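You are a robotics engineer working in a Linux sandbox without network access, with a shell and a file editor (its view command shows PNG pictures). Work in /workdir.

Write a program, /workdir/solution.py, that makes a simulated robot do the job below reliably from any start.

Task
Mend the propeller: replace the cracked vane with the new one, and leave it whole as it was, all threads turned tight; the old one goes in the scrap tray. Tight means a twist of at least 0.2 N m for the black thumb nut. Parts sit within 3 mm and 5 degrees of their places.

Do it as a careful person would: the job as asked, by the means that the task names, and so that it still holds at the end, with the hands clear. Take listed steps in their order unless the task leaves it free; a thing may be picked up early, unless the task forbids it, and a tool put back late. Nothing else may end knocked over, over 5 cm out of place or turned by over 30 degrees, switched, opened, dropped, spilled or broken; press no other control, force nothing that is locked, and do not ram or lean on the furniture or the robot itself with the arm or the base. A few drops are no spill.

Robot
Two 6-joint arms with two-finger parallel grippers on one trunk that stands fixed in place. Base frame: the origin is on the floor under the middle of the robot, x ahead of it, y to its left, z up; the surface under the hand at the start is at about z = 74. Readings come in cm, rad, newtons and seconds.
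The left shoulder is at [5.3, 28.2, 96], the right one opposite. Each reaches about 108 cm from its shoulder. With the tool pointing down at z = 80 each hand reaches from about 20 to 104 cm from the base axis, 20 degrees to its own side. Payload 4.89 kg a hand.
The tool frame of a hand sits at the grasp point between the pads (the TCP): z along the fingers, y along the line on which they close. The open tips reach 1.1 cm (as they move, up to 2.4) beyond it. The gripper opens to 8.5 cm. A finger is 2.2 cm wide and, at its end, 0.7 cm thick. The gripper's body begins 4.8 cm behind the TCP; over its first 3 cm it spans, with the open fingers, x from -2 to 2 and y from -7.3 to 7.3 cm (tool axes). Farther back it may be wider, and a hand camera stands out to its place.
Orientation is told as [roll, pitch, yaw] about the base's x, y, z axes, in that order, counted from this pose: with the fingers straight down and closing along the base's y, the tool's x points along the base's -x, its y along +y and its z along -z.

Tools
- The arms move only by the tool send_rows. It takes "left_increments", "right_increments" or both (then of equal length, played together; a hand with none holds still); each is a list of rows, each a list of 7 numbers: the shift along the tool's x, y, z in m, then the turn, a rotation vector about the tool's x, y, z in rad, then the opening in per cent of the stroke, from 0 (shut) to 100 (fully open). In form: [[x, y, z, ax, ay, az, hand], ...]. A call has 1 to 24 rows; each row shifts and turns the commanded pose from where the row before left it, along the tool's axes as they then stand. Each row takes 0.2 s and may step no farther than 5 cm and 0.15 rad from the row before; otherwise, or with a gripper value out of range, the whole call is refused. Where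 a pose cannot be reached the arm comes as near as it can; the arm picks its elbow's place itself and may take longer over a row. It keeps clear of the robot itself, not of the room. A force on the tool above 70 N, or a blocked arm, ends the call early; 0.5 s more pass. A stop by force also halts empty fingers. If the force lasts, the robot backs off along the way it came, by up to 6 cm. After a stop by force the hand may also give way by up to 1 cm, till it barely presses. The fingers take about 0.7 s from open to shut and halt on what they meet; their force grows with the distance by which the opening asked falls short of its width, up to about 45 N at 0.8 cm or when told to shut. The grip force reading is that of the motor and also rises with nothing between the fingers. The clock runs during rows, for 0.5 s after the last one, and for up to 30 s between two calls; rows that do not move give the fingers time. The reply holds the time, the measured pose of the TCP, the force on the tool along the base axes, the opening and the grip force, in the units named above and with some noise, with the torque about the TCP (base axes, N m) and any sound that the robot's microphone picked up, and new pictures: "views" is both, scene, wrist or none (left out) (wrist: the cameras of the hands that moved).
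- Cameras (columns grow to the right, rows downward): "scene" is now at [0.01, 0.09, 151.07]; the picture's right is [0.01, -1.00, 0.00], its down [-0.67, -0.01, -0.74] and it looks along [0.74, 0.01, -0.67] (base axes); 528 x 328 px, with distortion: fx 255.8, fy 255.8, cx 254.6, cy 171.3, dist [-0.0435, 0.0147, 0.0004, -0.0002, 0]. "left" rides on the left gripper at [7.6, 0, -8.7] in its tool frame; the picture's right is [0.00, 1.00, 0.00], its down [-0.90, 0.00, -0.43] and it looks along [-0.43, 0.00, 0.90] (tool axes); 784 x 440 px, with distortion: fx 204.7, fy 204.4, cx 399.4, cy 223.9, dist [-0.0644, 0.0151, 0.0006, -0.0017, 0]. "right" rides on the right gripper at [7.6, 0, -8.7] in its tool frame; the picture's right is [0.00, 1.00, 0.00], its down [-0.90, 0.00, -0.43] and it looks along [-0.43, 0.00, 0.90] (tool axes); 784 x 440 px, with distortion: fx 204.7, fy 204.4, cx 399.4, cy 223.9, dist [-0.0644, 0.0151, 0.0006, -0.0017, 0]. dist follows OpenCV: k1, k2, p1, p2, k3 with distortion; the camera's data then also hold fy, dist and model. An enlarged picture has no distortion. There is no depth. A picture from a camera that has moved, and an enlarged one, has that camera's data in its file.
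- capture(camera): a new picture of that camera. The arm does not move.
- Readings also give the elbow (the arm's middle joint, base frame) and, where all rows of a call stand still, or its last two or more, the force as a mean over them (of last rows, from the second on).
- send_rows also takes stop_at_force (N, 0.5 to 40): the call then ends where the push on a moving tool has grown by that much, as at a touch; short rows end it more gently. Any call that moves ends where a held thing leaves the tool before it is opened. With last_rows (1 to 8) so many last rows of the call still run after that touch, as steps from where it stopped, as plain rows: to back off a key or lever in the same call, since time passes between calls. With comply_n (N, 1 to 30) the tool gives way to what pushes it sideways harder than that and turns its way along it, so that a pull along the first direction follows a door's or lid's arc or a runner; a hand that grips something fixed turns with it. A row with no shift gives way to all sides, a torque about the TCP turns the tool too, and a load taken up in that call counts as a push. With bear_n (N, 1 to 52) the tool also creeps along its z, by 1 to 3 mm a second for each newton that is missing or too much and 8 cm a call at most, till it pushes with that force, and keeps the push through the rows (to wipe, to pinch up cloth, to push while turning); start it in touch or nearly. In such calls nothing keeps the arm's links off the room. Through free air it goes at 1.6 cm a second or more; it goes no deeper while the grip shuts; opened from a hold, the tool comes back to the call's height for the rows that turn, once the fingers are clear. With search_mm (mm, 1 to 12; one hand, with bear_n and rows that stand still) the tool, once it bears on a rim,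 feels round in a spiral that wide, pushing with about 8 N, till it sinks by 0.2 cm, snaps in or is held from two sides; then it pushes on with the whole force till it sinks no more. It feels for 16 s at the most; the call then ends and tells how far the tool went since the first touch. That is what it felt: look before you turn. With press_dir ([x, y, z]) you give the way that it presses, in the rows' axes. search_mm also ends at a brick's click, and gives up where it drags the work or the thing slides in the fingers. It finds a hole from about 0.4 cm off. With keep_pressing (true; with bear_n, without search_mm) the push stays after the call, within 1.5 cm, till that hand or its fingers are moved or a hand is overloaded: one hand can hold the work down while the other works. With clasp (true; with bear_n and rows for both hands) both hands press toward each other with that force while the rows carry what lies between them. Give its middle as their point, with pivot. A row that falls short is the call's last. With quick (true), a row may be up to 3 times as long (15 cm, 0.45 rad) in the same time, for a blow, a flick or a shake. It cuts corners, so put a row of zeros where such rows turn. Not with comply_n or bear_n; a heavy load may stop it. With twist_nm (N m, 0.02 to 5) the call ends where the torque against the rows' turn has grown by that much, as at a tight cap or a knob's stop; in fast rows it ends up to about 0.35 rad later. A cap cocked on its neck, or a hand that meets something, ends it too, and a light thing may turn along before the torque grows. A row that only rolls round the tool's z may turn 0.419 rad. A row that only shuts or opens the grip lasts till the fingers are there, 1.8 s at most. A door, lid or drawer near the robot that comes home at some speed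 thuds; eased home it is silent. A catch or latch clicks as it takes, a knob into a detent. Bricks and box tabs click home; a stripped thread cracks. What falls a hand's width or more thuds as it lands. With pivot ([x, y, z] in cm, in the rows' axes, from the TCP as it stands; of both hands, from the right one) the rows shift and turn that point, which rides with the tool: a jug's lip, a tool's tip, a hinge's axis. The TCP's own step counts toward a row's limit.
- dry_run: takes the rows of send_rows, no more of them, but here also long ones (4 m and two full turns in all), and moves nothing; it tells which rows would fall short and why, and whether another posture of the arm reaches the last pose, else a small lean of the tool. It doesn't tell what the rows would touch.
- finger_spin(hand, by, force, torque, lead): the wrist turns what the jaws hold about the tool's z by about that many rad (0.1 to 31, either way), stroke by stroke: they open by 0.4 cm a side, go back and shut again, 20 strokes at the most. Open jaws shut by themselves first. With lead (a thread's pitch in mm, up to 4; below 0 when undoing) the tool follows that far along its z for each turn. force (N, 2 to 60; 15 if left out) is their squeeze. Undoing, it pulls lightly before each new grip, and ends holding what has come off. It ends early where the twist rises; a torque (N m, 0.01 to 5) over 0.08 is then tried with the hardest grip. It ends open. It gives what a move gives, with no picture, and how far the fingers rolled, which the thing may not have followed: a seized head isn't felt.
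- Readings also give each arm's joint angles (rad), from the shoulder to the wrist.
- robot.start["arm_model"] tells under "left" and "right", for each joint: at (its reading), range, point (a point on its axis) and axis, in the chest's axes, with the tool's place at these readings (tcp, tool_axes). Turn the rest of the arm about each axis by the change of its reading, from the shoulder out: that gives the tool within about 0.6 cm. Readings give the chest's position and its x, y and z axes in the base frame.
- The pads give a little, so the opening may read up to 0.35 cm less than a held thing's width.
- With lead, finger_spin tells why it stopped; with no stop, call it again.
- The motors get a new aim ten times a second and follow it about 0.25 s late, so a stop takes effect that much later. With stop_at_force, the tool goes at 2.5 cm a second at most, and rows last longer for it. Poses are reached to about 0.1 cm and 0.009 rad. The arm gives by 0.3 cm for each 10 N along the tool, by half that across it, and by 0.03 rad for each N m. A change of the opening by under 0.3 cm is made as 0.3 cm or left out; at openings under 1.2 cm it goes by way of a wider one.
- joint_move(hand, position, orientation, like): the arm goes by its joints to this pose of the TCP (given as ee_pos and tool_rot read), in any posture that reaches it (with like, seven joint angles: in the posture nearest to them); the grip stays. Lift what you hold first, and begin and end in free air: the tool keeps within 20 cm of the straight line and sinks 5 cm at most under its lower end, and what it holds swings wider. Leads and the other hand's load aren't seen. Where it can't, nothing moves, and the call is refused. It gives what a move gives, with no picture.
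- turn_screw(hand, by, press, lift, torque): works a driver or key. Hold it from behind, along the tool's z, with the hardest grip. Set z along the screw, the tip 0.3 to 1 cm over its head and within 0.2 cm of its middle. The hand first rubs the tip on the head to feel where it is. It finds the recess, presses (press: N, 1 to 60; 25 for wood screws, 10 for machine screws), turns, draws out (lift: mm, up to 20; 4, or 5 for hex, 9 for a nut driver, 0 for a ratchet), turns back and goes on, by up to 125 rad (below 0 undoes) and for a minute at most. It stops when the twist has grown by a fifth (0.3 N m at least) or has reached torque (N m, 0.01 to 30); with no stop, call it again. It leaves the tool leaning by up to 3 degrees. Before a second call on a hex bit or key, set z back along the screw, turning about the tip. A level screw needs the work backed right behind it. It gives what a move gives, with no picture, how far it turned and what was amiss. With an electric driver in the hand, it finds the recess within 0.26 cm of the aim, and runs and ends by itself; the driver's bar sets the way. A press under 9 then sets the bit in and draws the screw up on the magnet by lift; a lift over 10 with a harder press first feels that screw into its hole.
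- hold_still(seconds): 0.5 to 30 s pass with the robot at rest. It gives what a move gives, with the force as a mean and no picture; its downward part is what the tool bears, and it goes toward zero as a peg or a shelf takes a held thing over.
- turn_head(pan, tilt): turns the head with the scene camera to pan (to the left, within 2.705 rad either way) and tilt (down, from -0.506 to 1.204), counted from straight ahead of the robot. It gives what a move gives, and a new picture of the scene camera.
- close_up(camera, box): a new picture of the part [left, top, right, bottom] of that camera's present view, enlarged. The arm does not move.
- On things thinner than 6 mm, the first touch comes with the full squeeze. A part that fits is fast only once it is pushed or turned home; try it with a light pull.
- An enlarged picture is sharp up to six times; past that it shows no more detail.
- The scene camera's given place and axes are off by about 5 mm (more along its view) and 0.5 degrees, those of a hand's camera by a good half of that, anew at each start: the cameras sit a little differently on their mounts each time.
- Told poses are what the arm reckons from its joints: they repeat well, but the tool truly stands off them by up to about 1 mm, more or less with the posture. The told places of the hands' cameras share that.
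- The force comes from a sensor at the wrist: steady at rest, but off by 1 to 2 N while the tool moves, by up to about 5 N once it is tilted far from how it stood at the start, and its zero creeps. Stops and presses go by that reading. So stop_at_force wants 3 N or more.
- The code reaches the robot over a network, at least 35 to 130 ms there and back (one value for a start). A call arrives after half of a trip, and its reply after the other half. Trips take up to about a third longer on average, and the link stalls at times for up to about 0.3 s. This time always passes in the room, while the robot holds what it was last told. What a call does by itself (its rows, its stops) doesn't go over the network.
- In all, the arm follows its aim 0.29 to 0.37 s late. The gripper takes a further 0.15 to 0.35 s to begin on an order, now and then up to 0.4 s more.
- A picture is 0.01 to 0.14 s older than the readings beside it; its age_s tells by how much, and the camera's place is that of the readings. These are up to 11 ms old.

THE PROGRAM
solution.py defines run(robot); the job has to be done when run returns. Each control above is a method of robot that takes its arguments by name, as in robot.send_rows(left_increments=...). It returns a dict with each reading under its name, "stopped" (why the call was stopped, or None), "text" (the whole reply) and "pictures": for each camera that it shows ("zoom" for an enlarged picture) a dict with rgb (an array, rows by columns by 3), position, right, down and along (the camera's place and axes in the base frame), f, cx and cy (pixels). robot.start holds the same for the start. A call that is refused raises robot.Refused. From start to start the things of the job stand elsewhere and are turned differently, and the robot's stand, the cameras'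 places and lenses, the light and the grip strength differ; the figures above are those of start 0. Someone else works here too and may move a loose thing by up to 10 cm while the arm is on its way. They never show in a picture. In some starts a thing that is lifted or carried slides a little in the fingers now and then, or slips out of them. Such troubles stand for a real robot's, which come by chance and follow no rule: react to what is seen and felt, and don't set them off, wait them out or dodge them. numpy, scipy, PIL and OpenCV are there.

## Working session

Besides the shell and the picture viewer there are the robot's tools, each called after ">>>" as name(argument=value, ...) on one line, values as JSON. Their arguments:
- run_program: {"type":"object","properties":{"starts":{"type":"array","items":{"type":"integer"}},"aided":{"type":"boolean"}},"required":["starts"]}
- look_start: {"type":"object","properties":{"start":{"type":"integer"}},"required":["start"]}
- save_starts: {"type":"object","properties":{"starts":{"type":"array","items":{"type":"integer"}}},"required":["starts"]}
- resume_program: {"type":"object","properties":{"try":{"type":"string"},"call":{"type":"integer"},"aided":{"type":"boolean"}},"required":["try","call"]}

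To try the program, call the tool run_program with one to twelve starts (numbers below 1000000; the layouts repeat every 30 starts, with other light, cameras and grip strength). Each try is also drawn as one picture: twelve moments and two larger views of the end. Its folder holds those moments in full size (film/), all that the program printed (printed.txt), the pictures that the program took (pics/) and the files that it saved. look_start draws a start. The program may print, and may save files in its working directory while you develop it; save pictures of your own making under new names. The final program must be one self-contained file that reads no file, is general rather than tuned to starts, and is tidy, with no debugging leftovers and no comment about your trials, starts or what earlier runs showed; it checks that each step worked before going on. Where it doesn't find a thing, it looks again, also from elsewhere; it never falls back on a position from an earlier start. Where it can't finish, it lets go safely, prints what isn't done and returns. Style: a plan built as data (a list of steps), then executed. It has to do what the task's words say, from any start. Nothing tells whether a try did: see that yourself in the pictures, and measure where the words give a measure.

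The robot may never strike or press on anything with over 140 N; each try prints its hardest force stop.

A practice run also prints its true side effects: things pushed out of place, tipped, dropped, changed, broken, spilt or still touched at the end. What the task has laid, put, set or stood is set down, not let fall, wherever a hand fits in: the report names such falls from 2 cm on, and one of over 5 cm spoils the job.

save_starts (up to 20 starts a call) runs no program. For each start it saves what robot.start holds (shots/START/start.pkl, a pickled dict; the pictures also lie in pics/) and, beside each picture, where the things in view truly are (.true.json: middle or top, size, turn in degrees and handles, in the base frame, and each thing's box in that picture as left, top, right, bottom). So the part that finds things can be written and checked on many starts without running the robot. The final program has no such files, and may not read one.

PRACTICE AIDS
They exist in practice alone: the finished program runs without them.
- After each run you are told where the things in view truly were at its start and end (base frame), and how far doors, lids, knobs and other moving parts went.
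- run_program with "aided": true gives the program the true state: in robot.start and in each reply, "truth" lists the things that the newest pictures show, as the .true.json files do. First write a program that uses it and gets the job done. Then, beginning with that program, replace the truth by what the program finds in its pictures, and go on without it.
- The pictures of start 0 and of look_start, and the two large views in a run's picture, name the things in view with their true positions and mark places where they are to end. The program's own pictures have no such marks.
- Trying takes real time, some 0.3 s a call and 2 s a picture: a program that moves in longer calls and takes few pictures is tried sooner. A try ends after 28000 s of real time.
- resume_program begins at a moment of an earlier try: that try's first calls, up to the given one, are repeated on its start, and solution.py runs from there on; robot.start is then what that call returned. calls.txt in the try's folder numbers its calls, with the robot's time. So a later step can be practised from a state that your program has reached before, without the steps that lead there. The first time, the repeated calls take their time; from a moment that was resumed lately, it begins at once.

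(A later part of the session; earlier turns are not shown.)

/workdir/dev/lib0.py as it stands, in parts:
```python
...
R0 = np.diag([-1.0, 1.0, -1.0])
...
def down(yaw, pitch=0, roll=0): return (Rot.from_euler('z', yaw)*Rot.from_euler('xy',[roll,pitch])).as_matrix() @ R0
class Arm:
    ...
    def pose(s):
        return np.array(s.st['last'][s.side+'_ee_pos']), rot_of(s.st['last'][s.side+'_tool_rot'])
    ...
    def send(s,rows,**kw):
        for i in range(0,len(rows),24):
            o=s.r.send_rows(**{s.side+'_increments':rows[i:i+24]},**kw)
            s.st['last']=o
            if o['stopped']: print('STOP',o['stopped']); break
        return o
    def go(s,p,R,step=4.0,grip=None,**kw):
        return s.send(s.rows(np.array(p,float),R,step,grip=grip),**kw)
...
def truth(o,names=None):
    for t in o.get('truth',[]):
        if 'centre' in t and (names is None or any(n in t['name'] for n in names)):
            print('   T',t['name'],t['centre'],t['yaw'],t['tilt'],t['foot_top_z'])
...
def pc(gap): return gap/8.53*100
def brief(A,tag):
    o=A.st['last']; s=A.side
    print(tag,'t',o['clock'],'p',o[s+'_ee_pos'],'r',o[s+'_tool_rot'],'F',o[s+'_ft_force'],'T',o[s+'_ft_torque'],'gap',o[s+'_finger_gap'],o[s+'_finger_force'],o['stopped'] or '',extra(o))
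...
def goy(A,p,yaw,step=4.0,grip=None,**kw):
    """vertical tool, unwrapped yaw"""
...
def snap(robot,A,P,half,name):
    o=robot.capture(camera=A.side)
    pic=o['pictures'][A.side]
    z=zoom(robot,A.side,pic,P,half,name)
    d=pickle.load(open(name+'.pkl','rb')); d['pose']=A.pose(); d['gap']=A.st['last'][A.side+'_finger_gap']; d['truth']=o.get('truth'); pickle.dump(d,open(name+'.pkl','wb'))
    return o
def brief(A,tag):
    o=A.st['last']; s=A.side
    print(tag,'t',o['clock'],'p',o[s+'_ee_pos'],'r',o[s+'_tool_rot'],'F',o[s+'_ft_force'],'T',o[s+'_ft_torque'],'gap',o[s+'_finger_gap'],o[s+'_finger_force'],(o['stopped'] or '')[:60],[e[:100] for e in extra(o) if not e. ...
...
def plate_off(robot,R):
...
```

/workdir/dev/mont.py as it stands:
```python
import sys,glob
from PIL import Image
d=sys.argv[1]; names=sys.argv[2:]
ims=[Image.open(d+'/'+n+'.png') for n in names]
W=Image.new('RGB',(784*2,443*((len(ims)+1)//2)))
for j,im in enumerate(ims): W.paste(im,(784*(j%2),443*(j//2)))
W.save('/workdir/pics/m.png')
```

```bash
cd /workdir; d=$(ls -d runs/*/ | tail -1); echo $d; tail -2 $d/calls.txt; python3 dev/mont.py $d v0a v0b v1a v1b v2a v2b; cat $d/printed.txt
```

```text
runs/010_start0/
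155 367.8 s send_rows
156 369.0 s send_rows
STOP stopped in row 7 (right hand): the force on the tool changed by as much as was asked; the commanded pose now lies on the row's line, as far along as the tool got
down t 297.0 p [67.08, -16.54, 77.34] r [0.002, 0.0, 0.194] F [-0.7, 0.6, 0.6] T [-0.09, -0.03, -0.01] gap 2.95 44.7 stopped in row 7 (right hand): the force on the tool changed []
down 6.3 3.3 t 309.2 p [78.61, -6.89, 76.31] r [-0.005, 0.007, -2.939] F [-0.2, 0.0, 0.0] T [-0.02, -0.03, 0.0] gap 5.15 0.0  []
grip t 311.9 p [78.63, -6.96, 76.37] r [-0.007, 0.005, -2.937] F [-0.3, 1.8, -0.1] T [0.04, -0.02, 0.05] gap 3.71 16.7  []
   T propeller hub [84.8, -5.7, 76.3] -108.0 0 [74.0, 78.6]
   T cracked vane [76.1, -7.5, 75.5] -168.0 2 [73.9, 77.0]
STOP stopped in row 2 (right hand): the held thing left the tool; the commanded pose is now the measured one
lift t 314.7 p [78.66, -6.93, 76.76] r [-0.007, 0.004, -2.941] F [-0.3, -0.1, 0.2] T [0.0, -0.04, 0.01] gap 4.07 1.8 stopped in row 2 (right hand): the held thing left the tool; []
   T cracked vane [76.1, -7.3, 75.3] -168.0 4 [73.6, 77.1]
lift t 315.9 p [78.64, -6.94, 77.17] r [-0.005, 0.003, -2.941] F [-0.2, -0.2, -0.6] T [0.01, -0.02, 0.0] gap 3.31 0.1  []
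   T cracked vane [76.0, -7.2, 75.4] -170.0 2 [73.9, 76.9]
lift t 317.1 p [78.66, -6.95, 77.59] r [-0.005, 0.003, -2.941] F [-0.1, -0.4, -0.8] T [0.03, -0.02, -0.01] gap 3.31 0.0  []
   T cracked vane [76.0, -7.2, 75.4] -170.0 2 [73.9, 76.9]
wait t 321.8 p [78.65, -6.95, 77.58] r [-0.005, 0.003, -2.941] F [-0.2, -0.1, -0.6] T [-0.01, -0.03, -0.01] gap 3.31 0.2  []
   T propeller hub [84.7, -5.6, 76.3] -109.0 0 [74.0, 78.6]
   T cracked vane [76.0, -7.2, 75.4] -170.0 2 [73.9, 76.9]
STOP stopped in row 6 (right hand): the force on the tool changed by as much as was asked; the commanded pose now lies on the row's line, as far along as the tool got
insert t 324.1 p [78.64, -6.9, 76.9] r [-0.007, 0.004, -2.941] F [-0.2, -0.5, -0.2] T [0.02, -0.04, 0.0] gap 3.31 0.3 stopped in row 6 (right hand): the force on the tool changed []
   T propeller hub [84.7, -5.6, 76.3] -109.0 0 [74.0, 78.6]
   T cracked vane [76.0, -7.3, 75.3] -169.0 4 [73.6, 77.1]
down 6.3 0 t 330.5 p [78.5, -6.87, 76.34] r [0.002, 0.002, -2.949] F [-0.2, 0.3, 0.0] T [-0.04, -0.02, 0.0] gap 5.18 0.1  []
grip t 332.5 p [78.62, -6.59, 77.19] r [-0.033, 0.005, -2.948] F [-0.7, 5.3, 14.4] T [1.01, 0.22, 0.02] gap 1.94 43.3  []
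   T propeller hub [84.5, -4.7, 78.0] -107.0 21 [73.2, 82.8]
   T cracked vane [76.2, -7.3, 76.8] -164.0 30 [73.9, 79.7]
lift t 334.3 p [78.63, -6.65, 77.23] r [-0.026, 0.007, -2.946] F [-0.8, 4.8, 8.6] T [0.87, -0.08, 0.07] gap 1.91 43.9  []
   T cracked vane [76.2, -7.4, 76.9] -164.0 31 [73.9, 79.8]
lift t 335.5 p [78.57, -6.71, 77.37] r [-0.02, 0.003, -2.946] F [0.0, 3.0, 3.0] T [0.65, -0.04, 0.03] gap 1.87 43.9  []
   T cracked vane [76.2, -7.4, 77.0] -164.0 32 [74.1, 80.0]
lift t 336.7 p [78.55, -6.78, 77.56] r [-0.014, -0.004, -2.944] F [-0.3, 1.9, 1.3] T [0.51, 0.15, 0.13] gap 1.8 44.7  []
   T cracked vane [76.1, -7.5, 77.3] -165.0 33 [74.3, 80.2]
wait t 341.4 p [78.54, -6.81, 77.6] r [-0.014, -0.002, -2.946] F [-0.8, 2.2, 2.2] T [0.54, 0.12, 0.13] gap 1.8 45.0  []
   T propeller hub [84.5, -5.0, 78.2] -108.0 25 [73.1, 83.3]
   T cracked vane [76.1, -7.5, 77.3] -165.0 33 [74.3, 80.2]
STOP stopped in row 3 (right hand): the force on the tool changed by as much as was asked; the commanded pose now lies on the row's line, as far along as the tool got
insert t 343.3 p [78.54, -6.83, 77.57] r [-0.021, 0.002, -2.942] F [-0.5, 1.5, 0.9] T [0.4, 0.09, 0.07] gap 1.8 45.0 stopped in row 3 (right hand): the force on the tool changed []
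   T propeller hub [84.6, -6.3, 76.3] -112.0 0 [74.0, 78.6]
   T cracked vane [75.9, -7.5, 75.3] -172.0 5 [73.5, 77.1]
down 8.0 3.6 t 350.7 p [76.66, -7.4, 76.41] r [0.005, 0.0, -3.006] F [-0.3, -0.3, 0.2] T [0.04, -0.04, 0.0] gap 5.26 0.0  []
STOP stopped in row 3 (right hand): the held thing left the tool; the commanded pose is now the measured one
grip t 353.6 p [76.74, -7.41, 77.05] r [-0.023, 0.005, -3.006] F [-3.8, -2.8, 8.7] T [0.53, 0.11, -0.03] gap 3.24 22.7 stopped in row 3 (right hand): the held thing left the tool; []
   T propeller hub [84.6, -6.2, 76.3] -113.0 0 [74.0, 78.6]
   T cracked vane [75.9, -7.3, 75.3] -172.0 4 [73.6, 77.1]
STOP stopped in row 2 (right hand): the held thing left the tool; the commanded pose is now the measured one
lift t 355.6 p [76.76, -7.3, 77.16] r [-0.005, 0.005, -3.004] F [0.0, -0.7, 2.1] T [0.03, -0.01, 0.0] gap 3.38 2.4 stopped in row 2 (right hand): the held thing left the tool; []
   T cracked vane [75.9, -7.1, 75.4] -174.0 2 [73.9, 76.9]
lift t 357.5 p [76.76, -7.33, 77.53] r [-0.005, 0.003, -3.004] F [-0.3, 0.3, -0.6] T [-0.05, -0.05, -0.03] gap 3.64 0.0  []
   T cracked vane [75.8, -7.1, 75.3] -174.0 4 [73.6, 77.1]
lift t 358.7 p [76.75, -7.32, 77.9] r [-0.005, 0.003, -3.004] F [0.0, -0.4, -0.9] T [0.05, 0.01, -0.02] gap 3.64 0.0  []
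   T cracked vane [75.8, -7.1, 75.4] -174.0 4 [73.7, 77.1]
wait t 363.5 p [76.75, -7.32, 77.9] r [-0.005, 0.003, -3.004] F [-0.1, -0.6, -0.8] T [0.07, 0.0, -0.02] gap 3.64 0.1  []
   T propeller hub [84.6, -6.1, 76.3] -113.0 0 [74.0, 78.6]
   T cracked vane [75.8, -7.1, 75.4] -174.0 4 [73.6, 77.1]
STOP stopped in row 7 (right hand): the force on the tool changed by as much as was asked; the commanded pose now lies on the row's line, as far along as the tool got
insert t 366.2 p [76.78, -7.29, 77.02] r [-0.007, 0.004, -3.004] F [0.0, 0.0, 0.7] T [0.02, -0.01, -0.01] gap 3.64 0.5 stopped in row 7 (right hand): the force on the tool changed []
   T propeller hub [84.6, -6.1, 76.3] -113.0 0 [74.0, 78.6]
   T cracked vane [75.8, -7.2, 75.3] -173.0 5 [73.5, 77.1]
```

View /workdir/pics/m.png

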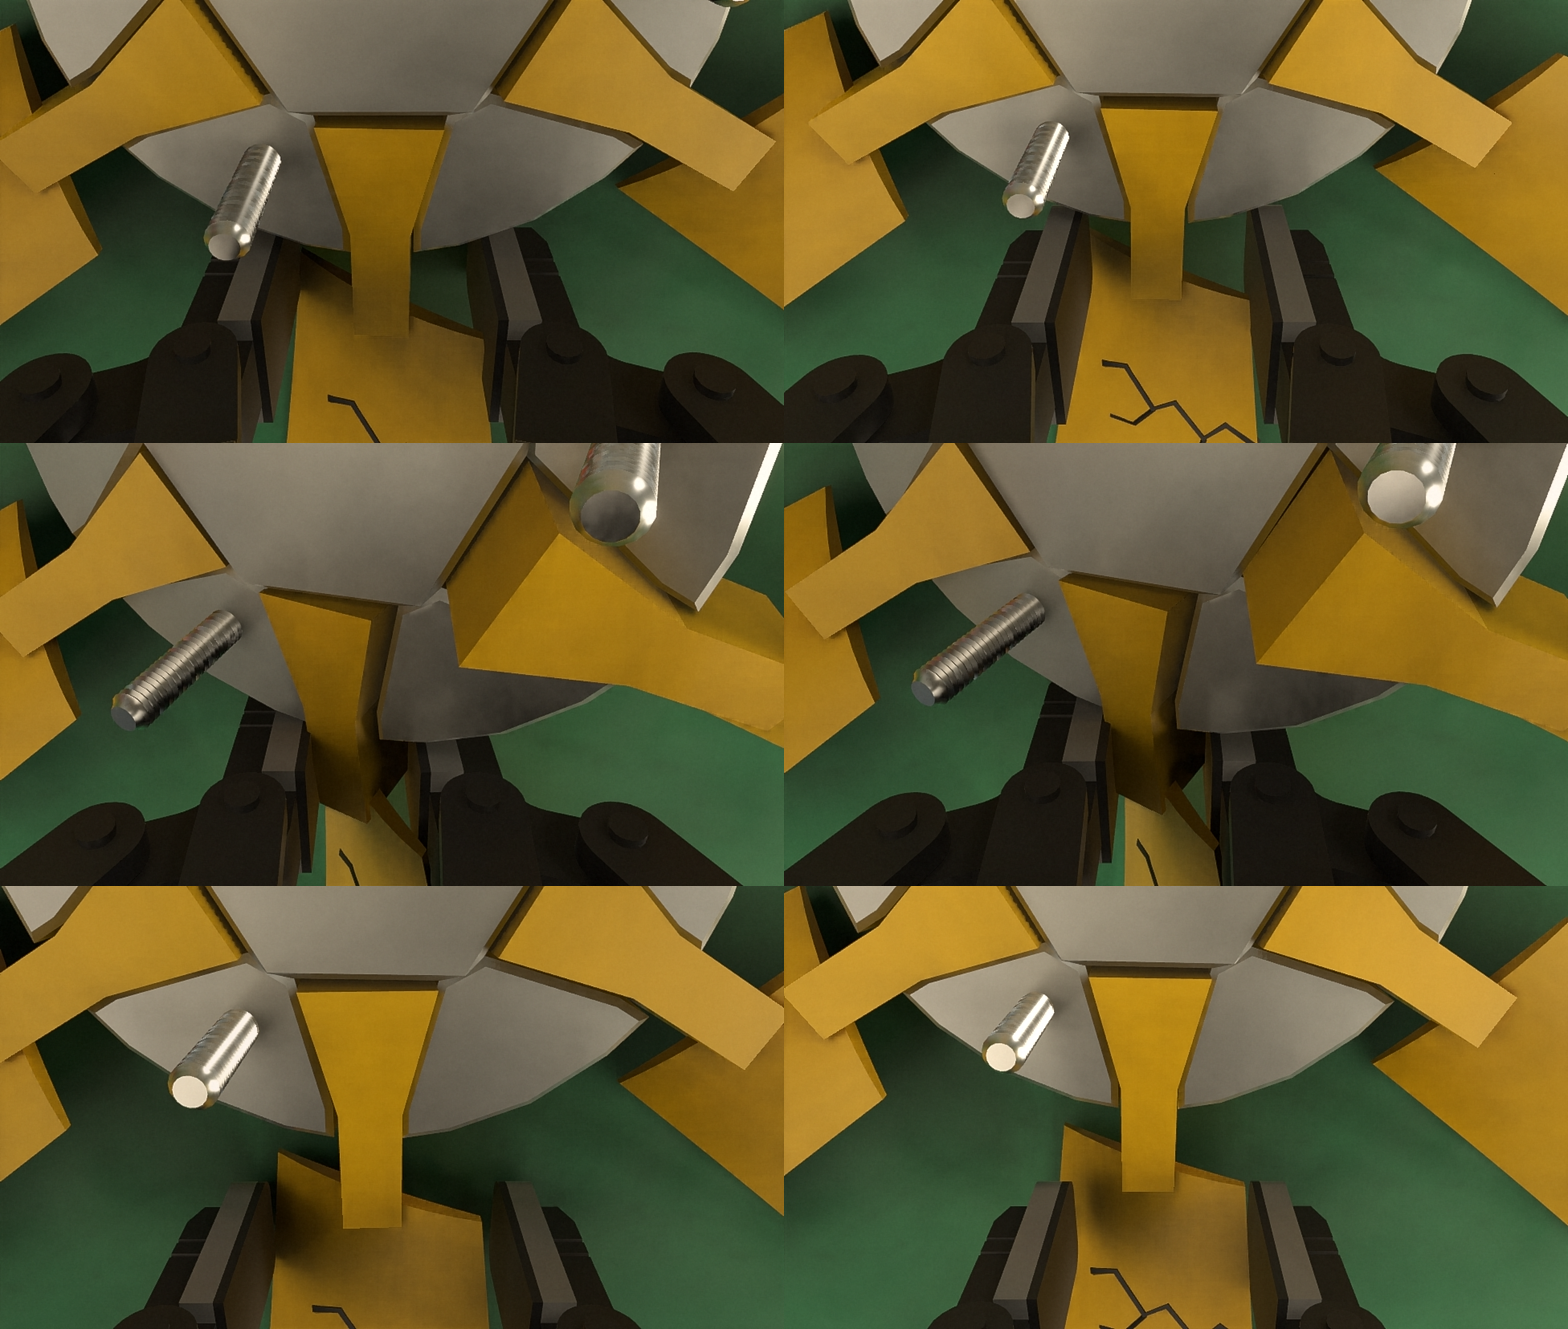

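```bash
cd /workdir; cat >> dev/lib0.py <<'EOF'
def neck_pose(back,th,u,z,phi):
    Rr=down(th,pitch=phi)
    c=np.array([back[0]+u*math.cos(th),back[1]+u*math.sin(th),z])
    return c-Rr@np.array([-1.1,0,2.47]),Rr
EOF
cat > dev/e8.py <<'EOF'
def run(robot):
    st={'last':robot.hold_still(seconds=0.5)}
    R=Arm(robot,'right',st); L=Arm(robot,'left',st)
    plate_off(robot,R)
    goy(R,[84.77,-5.6,82],0,grip=0); goy(R,[84.77,-5.6,79],0,step=1)
    o=R.send([[0,0,0.001,0,0,0,R.grip]]*12,stop_at_force=4); brief(R,'hub top')
    goy(R,[84.77,-5.6,82],0,grip=pc(1.6))
    o=goy(R,[80,-6,82],3.3,views='wrist')
    h=np.array([84.77,-5.6,76]); th=math.radians(191.2); d=np.array([math.cos(th),math.sin(th),0]); hub=h
    back=h+2.6*d; phi=math.radians(25)
    p,Rr=neck_pose(back,th,3.5,77.5,phi); R.go(p,Rr); R.go(p,Rr); brief(R,'above'); snap(robot,R,hub+4*d,60,'v0')
    p,Rr=neck_pose(back,th,3.5,76.0,phi); R.go(p,Rr,step=0.5); brief(R,'near')
    p,Rr=neck_pose(back,th,3.5,75.3,phi); R.go(p,Rr,step=0.05,stop_at_force=3); brief(R,'touch')
    p,Rr=R.pose(); print('corner',p+Rr@np.array([-1.1,0,2.47])); o=snap(robot,R,hub+4*d,60,'v1'); truth(o,['cracked','hub'])
    R.go(p+[0,0,0.06],Rr)
    R.grip=0; R.send([[0,0,0,0,0,0,R.grip]]*3); brief(R,'grip'); o=snap(robot,R,hub+4*d,60,'v2'); truth(o,['cracked','hub'])
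    for i in range(5):
        p,Rr=R.pose(); o=R.go(p+[0,0,0.4],Rr,step=0.2,views='wrist'); brief(R,'lift'); truth(o,['cracked','hub'])
    o=snap(robot,R,hub+4*d,60,'v3')
    st['last']=robot.hold_still(seconds=6); brief(R,'wait')
    o=snap(robot,R,hub+4*d,60,'v4'); truth(o,['cracked','hub'])
    p,Rr=R.pose(); R.go(p-[0,0,2.3],Rr,step=0.1,stop_at_force=3); brief(R,'insert'); o=snap(robot,R,hub+4*d,60,'v5');truth(o,['cracked','hub'])
    R.grip=pc(1.6); R.send([[0,0,0,0,0,0,R.grip]]*2)
    p,Rr=R.pose(); R.go(p+[0,0,3],Rr,step=1); o=snap(robot,R,hub+4*d,60,'v6'); truth(o,['cracked','hub'])
EOF
cat dev/lib0.py dev/e8.py > solution.py
```

```text
(no output)
```

>>> resume_program(try="007_start0", call=100, aided=true)

```text
start 0: the program ran to its end; ended at 346 s after 44 calls; force stops 0; side effects: none; picture: runs/011_start0/film.png
truly, at the start (base frame, cm): propeller hub middle [85.8, -5.6, 76.3], turned -124.0 degrees; vane middle [80.8, -12.9, 75.5], turned -124.0 degrees; vane middle [89.6, -13.5, 75.5], turned -64.0 degrees; vane middle [94.5, -6.2, 75.5], turned -4.0 degrees; vane middle [90.7, 1.7, 75.5], turned 56.0 degrees; vane middle [81.9, 2.3, 75.5], turned 116.0 degrees; vane middle [81.3, -35.5, 75.4], turned 0.0 degrees; clamp plate middle [85.8, -5.6, 77.2], turned -124.0 degrees; black thumb nut middle [85.5, -9.4, 78.0], turned -124.0 degrees; black thumb nut middle [89.2, -3.9, 78.0], turned -124.0 degrees; black thumb nut middle [82.6, -3.4, 78.0], turned -124.0 degrees; cracked vane middle [77.0, -4.9, 75.5], turned 176.0 degrees; scrap tray top [84.4, 40.5, 74.4], turned -113.0 degrees; scrap tray middle [84.4, 40.5, 75.7], turned -113.0 degrees
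truly, at the end (base frame, cm): propeller hub middle [84.8, -5.6, 76.3], turned -109.0 degrees; vane middle [82.0, -14.0, 75.3], turned -108.0 degrees; vane middle [90.6, -12.2, 75.3], turned -48.0 degrees; vane middle [93.4, -3.9, 75.3], turned 12.0 degrees; vane middle [87.6, 2.7, 75.3], turned 71.0 degrees; vane middle [78.9, 1.0, 75.3], turned 132.0 degrees; vane middle [81.3, -35.5, 75.4], turned 0.0 degrees; clamp plate middle [67.0, -16.4, 75.0], turned -109.0 degrees; black thumb nut middle [76.0, -24.0, 75.1], turned 141.0 degrees; black thumb nut middle [66.0, -24.0, 75.1], turned 137.0 degrees; black thumb nut middle [71.0, -24.0, 75.1], turned 136.0 degrees; cracked vane middle [76.2, -7.5, 75.6], turned -169.0 degrees; scrap tray top [84.4, 40.5, 74.4], turned -113.0 degrees; scrap tray middle [84.4, 40.5, 75.7], turned -113.0 degrees; propeller leaflet middle [120.8, 8.8, 87.3], turned -105.0 degrees
row 11 (right hand): the force on the tool change []
corner [78.79045623 -6.76000333 75.6666217 ]
   T propeller hub [84.8, -5.6, 76.3] -108.0 0 [74.0, 78.6]
   T cracked vane [76.1, -7.4, 75.3] -169.0 5 [73.6, 77.1]
grip t 323.3 p [78.73, -6.78, 78.41] r [0.009, 0.436, -2.943] F [-0.7, 0.3, -0.8] T [-0.03, -0.16, 0.01] gap 1.01 45.1  []
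   T propeller hub [84.8, -5.6, 76.3] -109.0 0 [74.0, 78.6]
   T cracked vane [76.1, -7.3, 75.4] -169.0 2 [73.9, 76.9]
lift t 325.4 p [78.73, -6.79, 78.84] r [0.009, 0.436, -2.943] F [-0.5, 0.3, -1.2] T [-0.05, -0.14, -0.02] gap 1.01 45.0  []
   T propeller hub [84.8, -5.6, 76.3] -109.0 0 [74.0, 78.6]
   T cracked vane [76.1, -7.3, 75.8] -169.0 2 [74.3, 77.3]
lift t 326.8 p [78.76, -6.8, 79.22] r [0.009, 0.436, -2.943] F [-0.4, 0.4, -1.0] T [-0.08, -0.11, -0.02] gap 1.01 45.1  []
   T propeller hub [84.8, -5.6, 76.3] -109.0 0 [74.0, 78.6]
   T cracked vane [76.1, -7.3, 76.2] -169.0 2 [74.7, 77.7]
lift t 328.2 p [78.75, -6.8, 79.66] r [0.009, 0.436, -2.943] F [-0.3, 0.2, -1.3] T [-0.04, -0.12, 0.0] gap 1.01 44.6  []
   T propeller hub [84.8, -5.6, 76.3] -109.0 0 [74.0, 78.6]
   T cracked vane [76.1, -7.3, 76.6] -169.0 2 [75.1, 78.1]
lift t 329.6 p [78.85, -6.8, 80.01] r [0.009, 0.436, -2.943] F [-0.3, 0.2, -1.5] T [-0.04, -0.13, 0.0] gap 1.01 44.9  []
   T propeller hub [84.8, -5.6, 76.3] -109.0 0 [74.0, 78.6]
   T cracked vane [76.2, -7.3, 77.0] -169.0 2 [75.5, 78.5]
lift t 331.1 p [78.84, -6.79, 80.46] r [0.009, 0.436, -2.943] F [-0.7, 0.4, -1.6] T [-0.05, -0.18, -0.03] gap 1.01 44.4  []
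   T propeller hub [84.8, -5.6, 76.3] -109.0 0 [74.0, 78.6]
   T cracked vane [76.2, -7.3, 77.4] -169.0 2 [75.9, 78.9]
wait t 338.4 p [78.85, -6.79, 80.46] r [0.009, 0.436, -2.943] F [-0.6, 0.6, -1.4] T [-0.09, -0.15, -0.04] gap 1.01 45.0  []
   T propeller hub [84.8, -5.6, 76.3] -109.0 0 [74.0, 78.6]
   T cracked vane [76.2, -7.4, 77.4] -169.0 2 [75.9, 78.9]
STOP stopped in row 9 (right hand): the force on the tool changed by as much as was asked; the commanded pose now lies on the row's line, as far along as the tool got
insert t 341.5 p [78.84, -6.81, 79.73] r [0.009, 0.436, -2.943] F [-0.7, 0.1, -0.6] T [-0.04, -0.1, 0.02] gap 1.01 45.0 stopped in row 9 (right hand): the force on the tool changed []
   T propeller hub [84.8, -5.6, 76.3] -109.0 0 [74.0, 78.6]
   T cracked vane [76.2, -7.4, 76.7] -169.0 2 [75.2, 78.2]
   T propeller hub [84.8, -5.6, 76.3] -109.0 0 [74.0, 78.6]
   T cracked vane [76.2, -7.5, 75.6] -169.0 26 [71.8, 79.4]
```

```bash
cd /workdir; d=$(ls -d runs/*/ | tail -1); echo $d; tail -2 $d/calls.txt; python3 dev/mont.py $d v0 v1 v2 v3 v5 v6; head -14 $d/printed.txt
```

```text
runs/011_start0/
143 345.5 s capture
144 345.7 s close_up
STOP stopped in row 6 (right hand): the force on the tool changed by as much as was asked; the commanded pose now lies on the row's line, as far along as the tool got
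down t 296.9 p [67.02, -16.43, 77.34] r [0.002, -0.002, 0.192] F [-0.5, 0.2, 0.8] T [0.03, -0.05, 0.02] gap 2.95 44.8 stopped in row 6 (right hand): the force on the tool changed []
STOP stopped in row 7 (right hand): the force on the tool changed by as much as was asked; the commanded pose now lies on the row's line, as far along as the tool got
hub top t 305.1 p [84.77, -5.65, 78.64] r [-0.002, -0.002, 0.004] F [-0.2, -0.1, 0.7] T [0.0, -0.02, 0.01] gap 0.0 35.2 stopped in row 7 (right hand): the force on the tool changed []
above t 315.0 p [78.72, -6.77, 80.21] r [-0.002, 0.438, -2.946] F [-0.4, 0.2, -0.9] T [-0.02, -0.1, 0.01] gap 1.58 0.0  []
near t 317.2 p [78.74, -6.79, 78.7] r [-0.002, 0.436, -2.946] F [-0.6, 0.2, -0.8] T [-0.04, -0.13, 0.01] gap 1.58 0.0  []
STOP stopped in row 11 (right hand): the force on the tool changed by as much as was asked; the commanded pose now lies on the row's line, as far along as the tool got
touch t 319.9 p [78.74, -6.77, 78.37] r [0.0, 0.438, -2.946] F [-0.3, 0.5, 0.2] T [-0.08, -0.17, 0.01] gap 1.58 0.0 stopped in row 11 (right hand): the force on the tool change []
corner [78.79045623 -6.76000333 75.6666217 ]
   T propeller hub [84.8, -5.6, 76.3] -108.0 0 [74.0, 78.6]
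   T cracked vane [76.1, -7.4, 75.3] -169.0 5 [73.6, 77.1]
grip t 323.3 p [78.73, -6.78, 78.41] r [0.009, 0.436, -2.943] F [-0.7, 0.3, -0.8] T [-0.03, -0.16, 0.01] gap 1.01 45.1  []
   T propeller hub [84.8, -5.6, 76.3] -109.0 0 [74.0, 78.6]
   T cracked vane [76.1, -7.3, 75.4] -169.0 2 [73.9, 76.9]
```

View /workdir/pics/m.png

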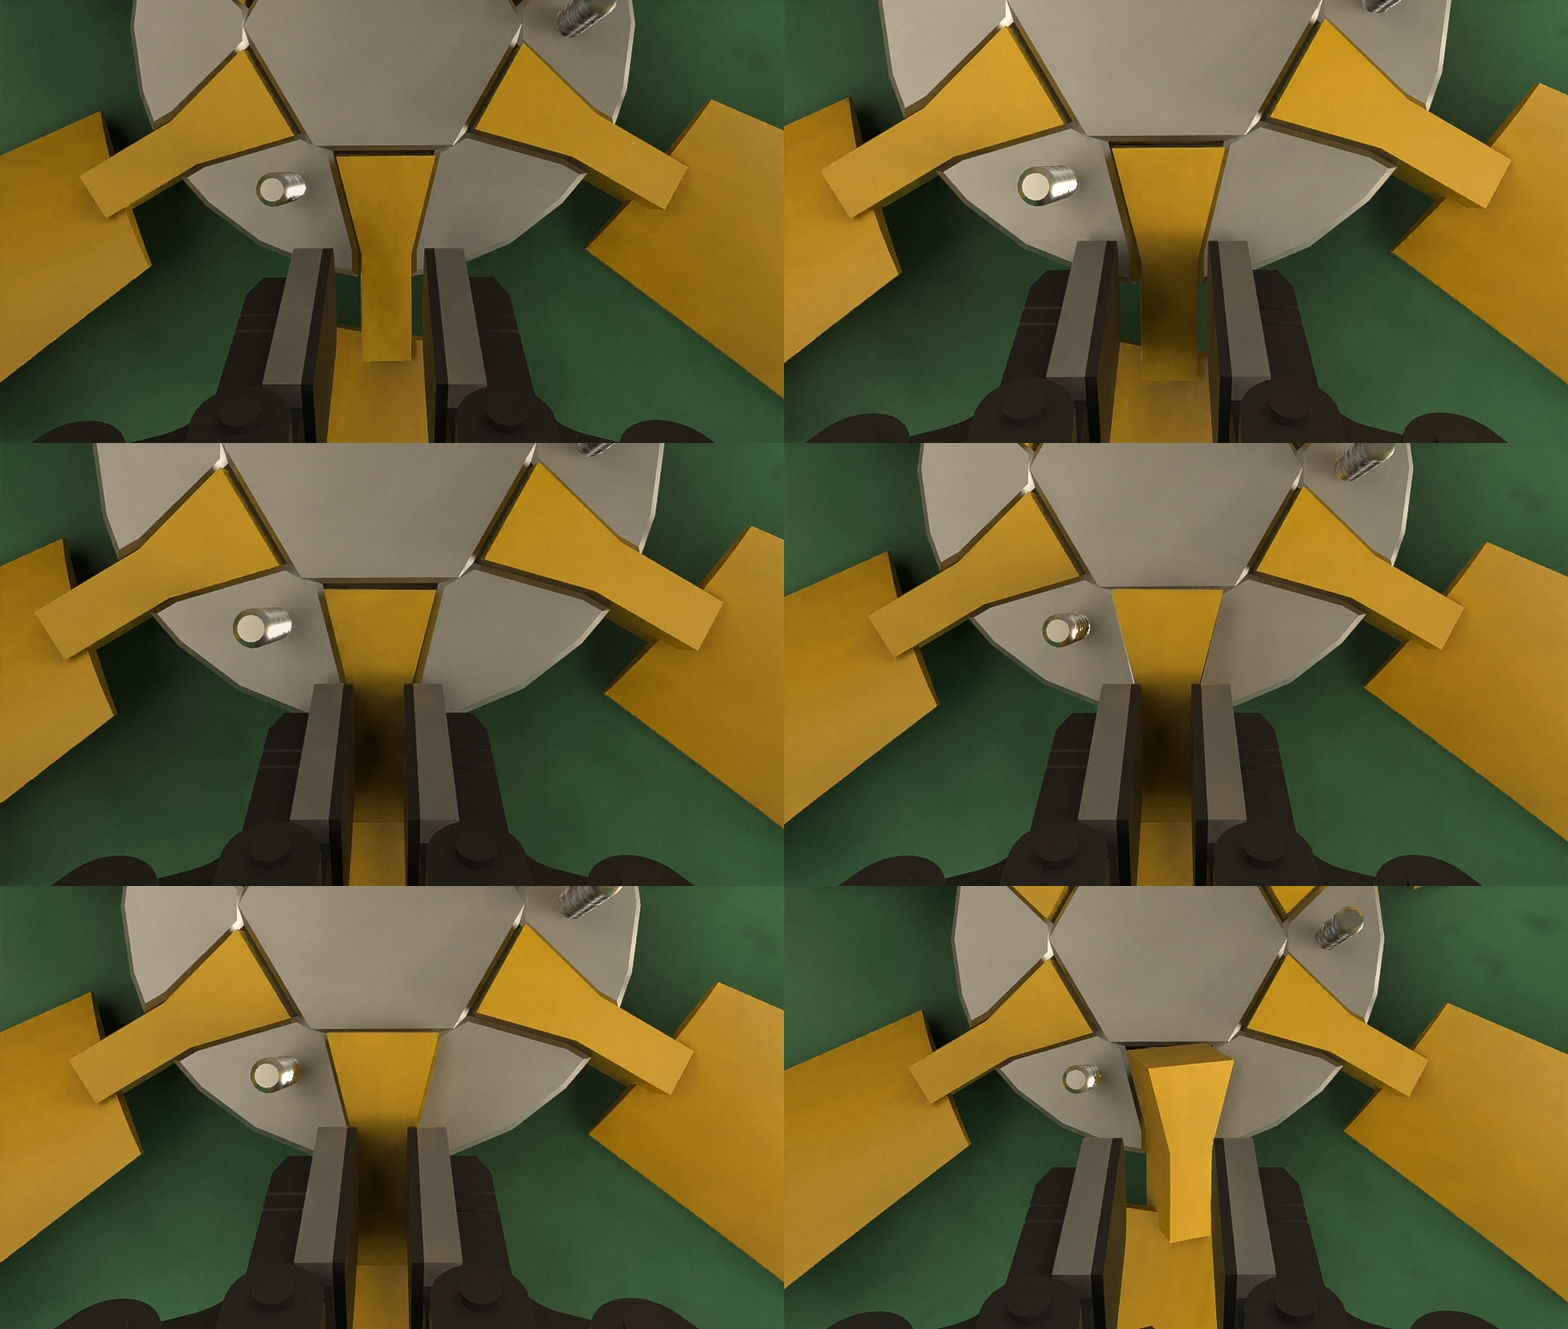

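```bash
cd /workdir; cat > dev/e9.py <<'EOF'
def run(robot):
    st={'last':robot.start}
    R=Arm(robot,'right',st)
    goy(R,[84,-6,86],0); goy(R,[84,-6,86],0)
    p0,Rr=R.pose(); c=np.zeros(3)
    def mv(d,n=1,tag='',**kw):
        nonlocal c
        d=np.array(d,float); c=c+d
        o=R.send([[float(v) for v in list(R0.T@d/100/n)+[0,0,0,100]]]*n,**kw)
        p,_=R.pose()
        print(tag,'cmd',c.round(2),'err',(p-p0-c).round(2),o['right_tool_rot'],o['right_joint angles'],o['clock'])
    for i in range(3): mv([0,0,0],tag='zero')
    for i in range(8): mv([0.02,0,0],tag='x')
    for i in range(8): mv([-0.02,0,0],tag='-x')
    for i in range(6): mv([0,0.02,0],tag='y')
    for i in range(6): mv([0,-0.02,0],tag='-y')
    for i in range(8): mv([0,0,-0.2],tag='z')
    for i in range(4): mv([0,0,0.4],tag='z')
    for i in range(3):
        mv([0,0,2],4,tag='up'); mv([0,0,-2],4,tag='down')
    for i in range(3):
        mv([0,0,1],8,tag='up',stop_at_force=5); mv([0,0,-1],8,tag='down',stop_at_force=5)
    for i in range(3):
        o=robot.hold_still(seconds=2); st['last']=o; print('hold',R.pose()[0]-p0-c)
EOF
cat dev/lib0.py dev/e9.py > solution.py
```

```text
(no output)
```

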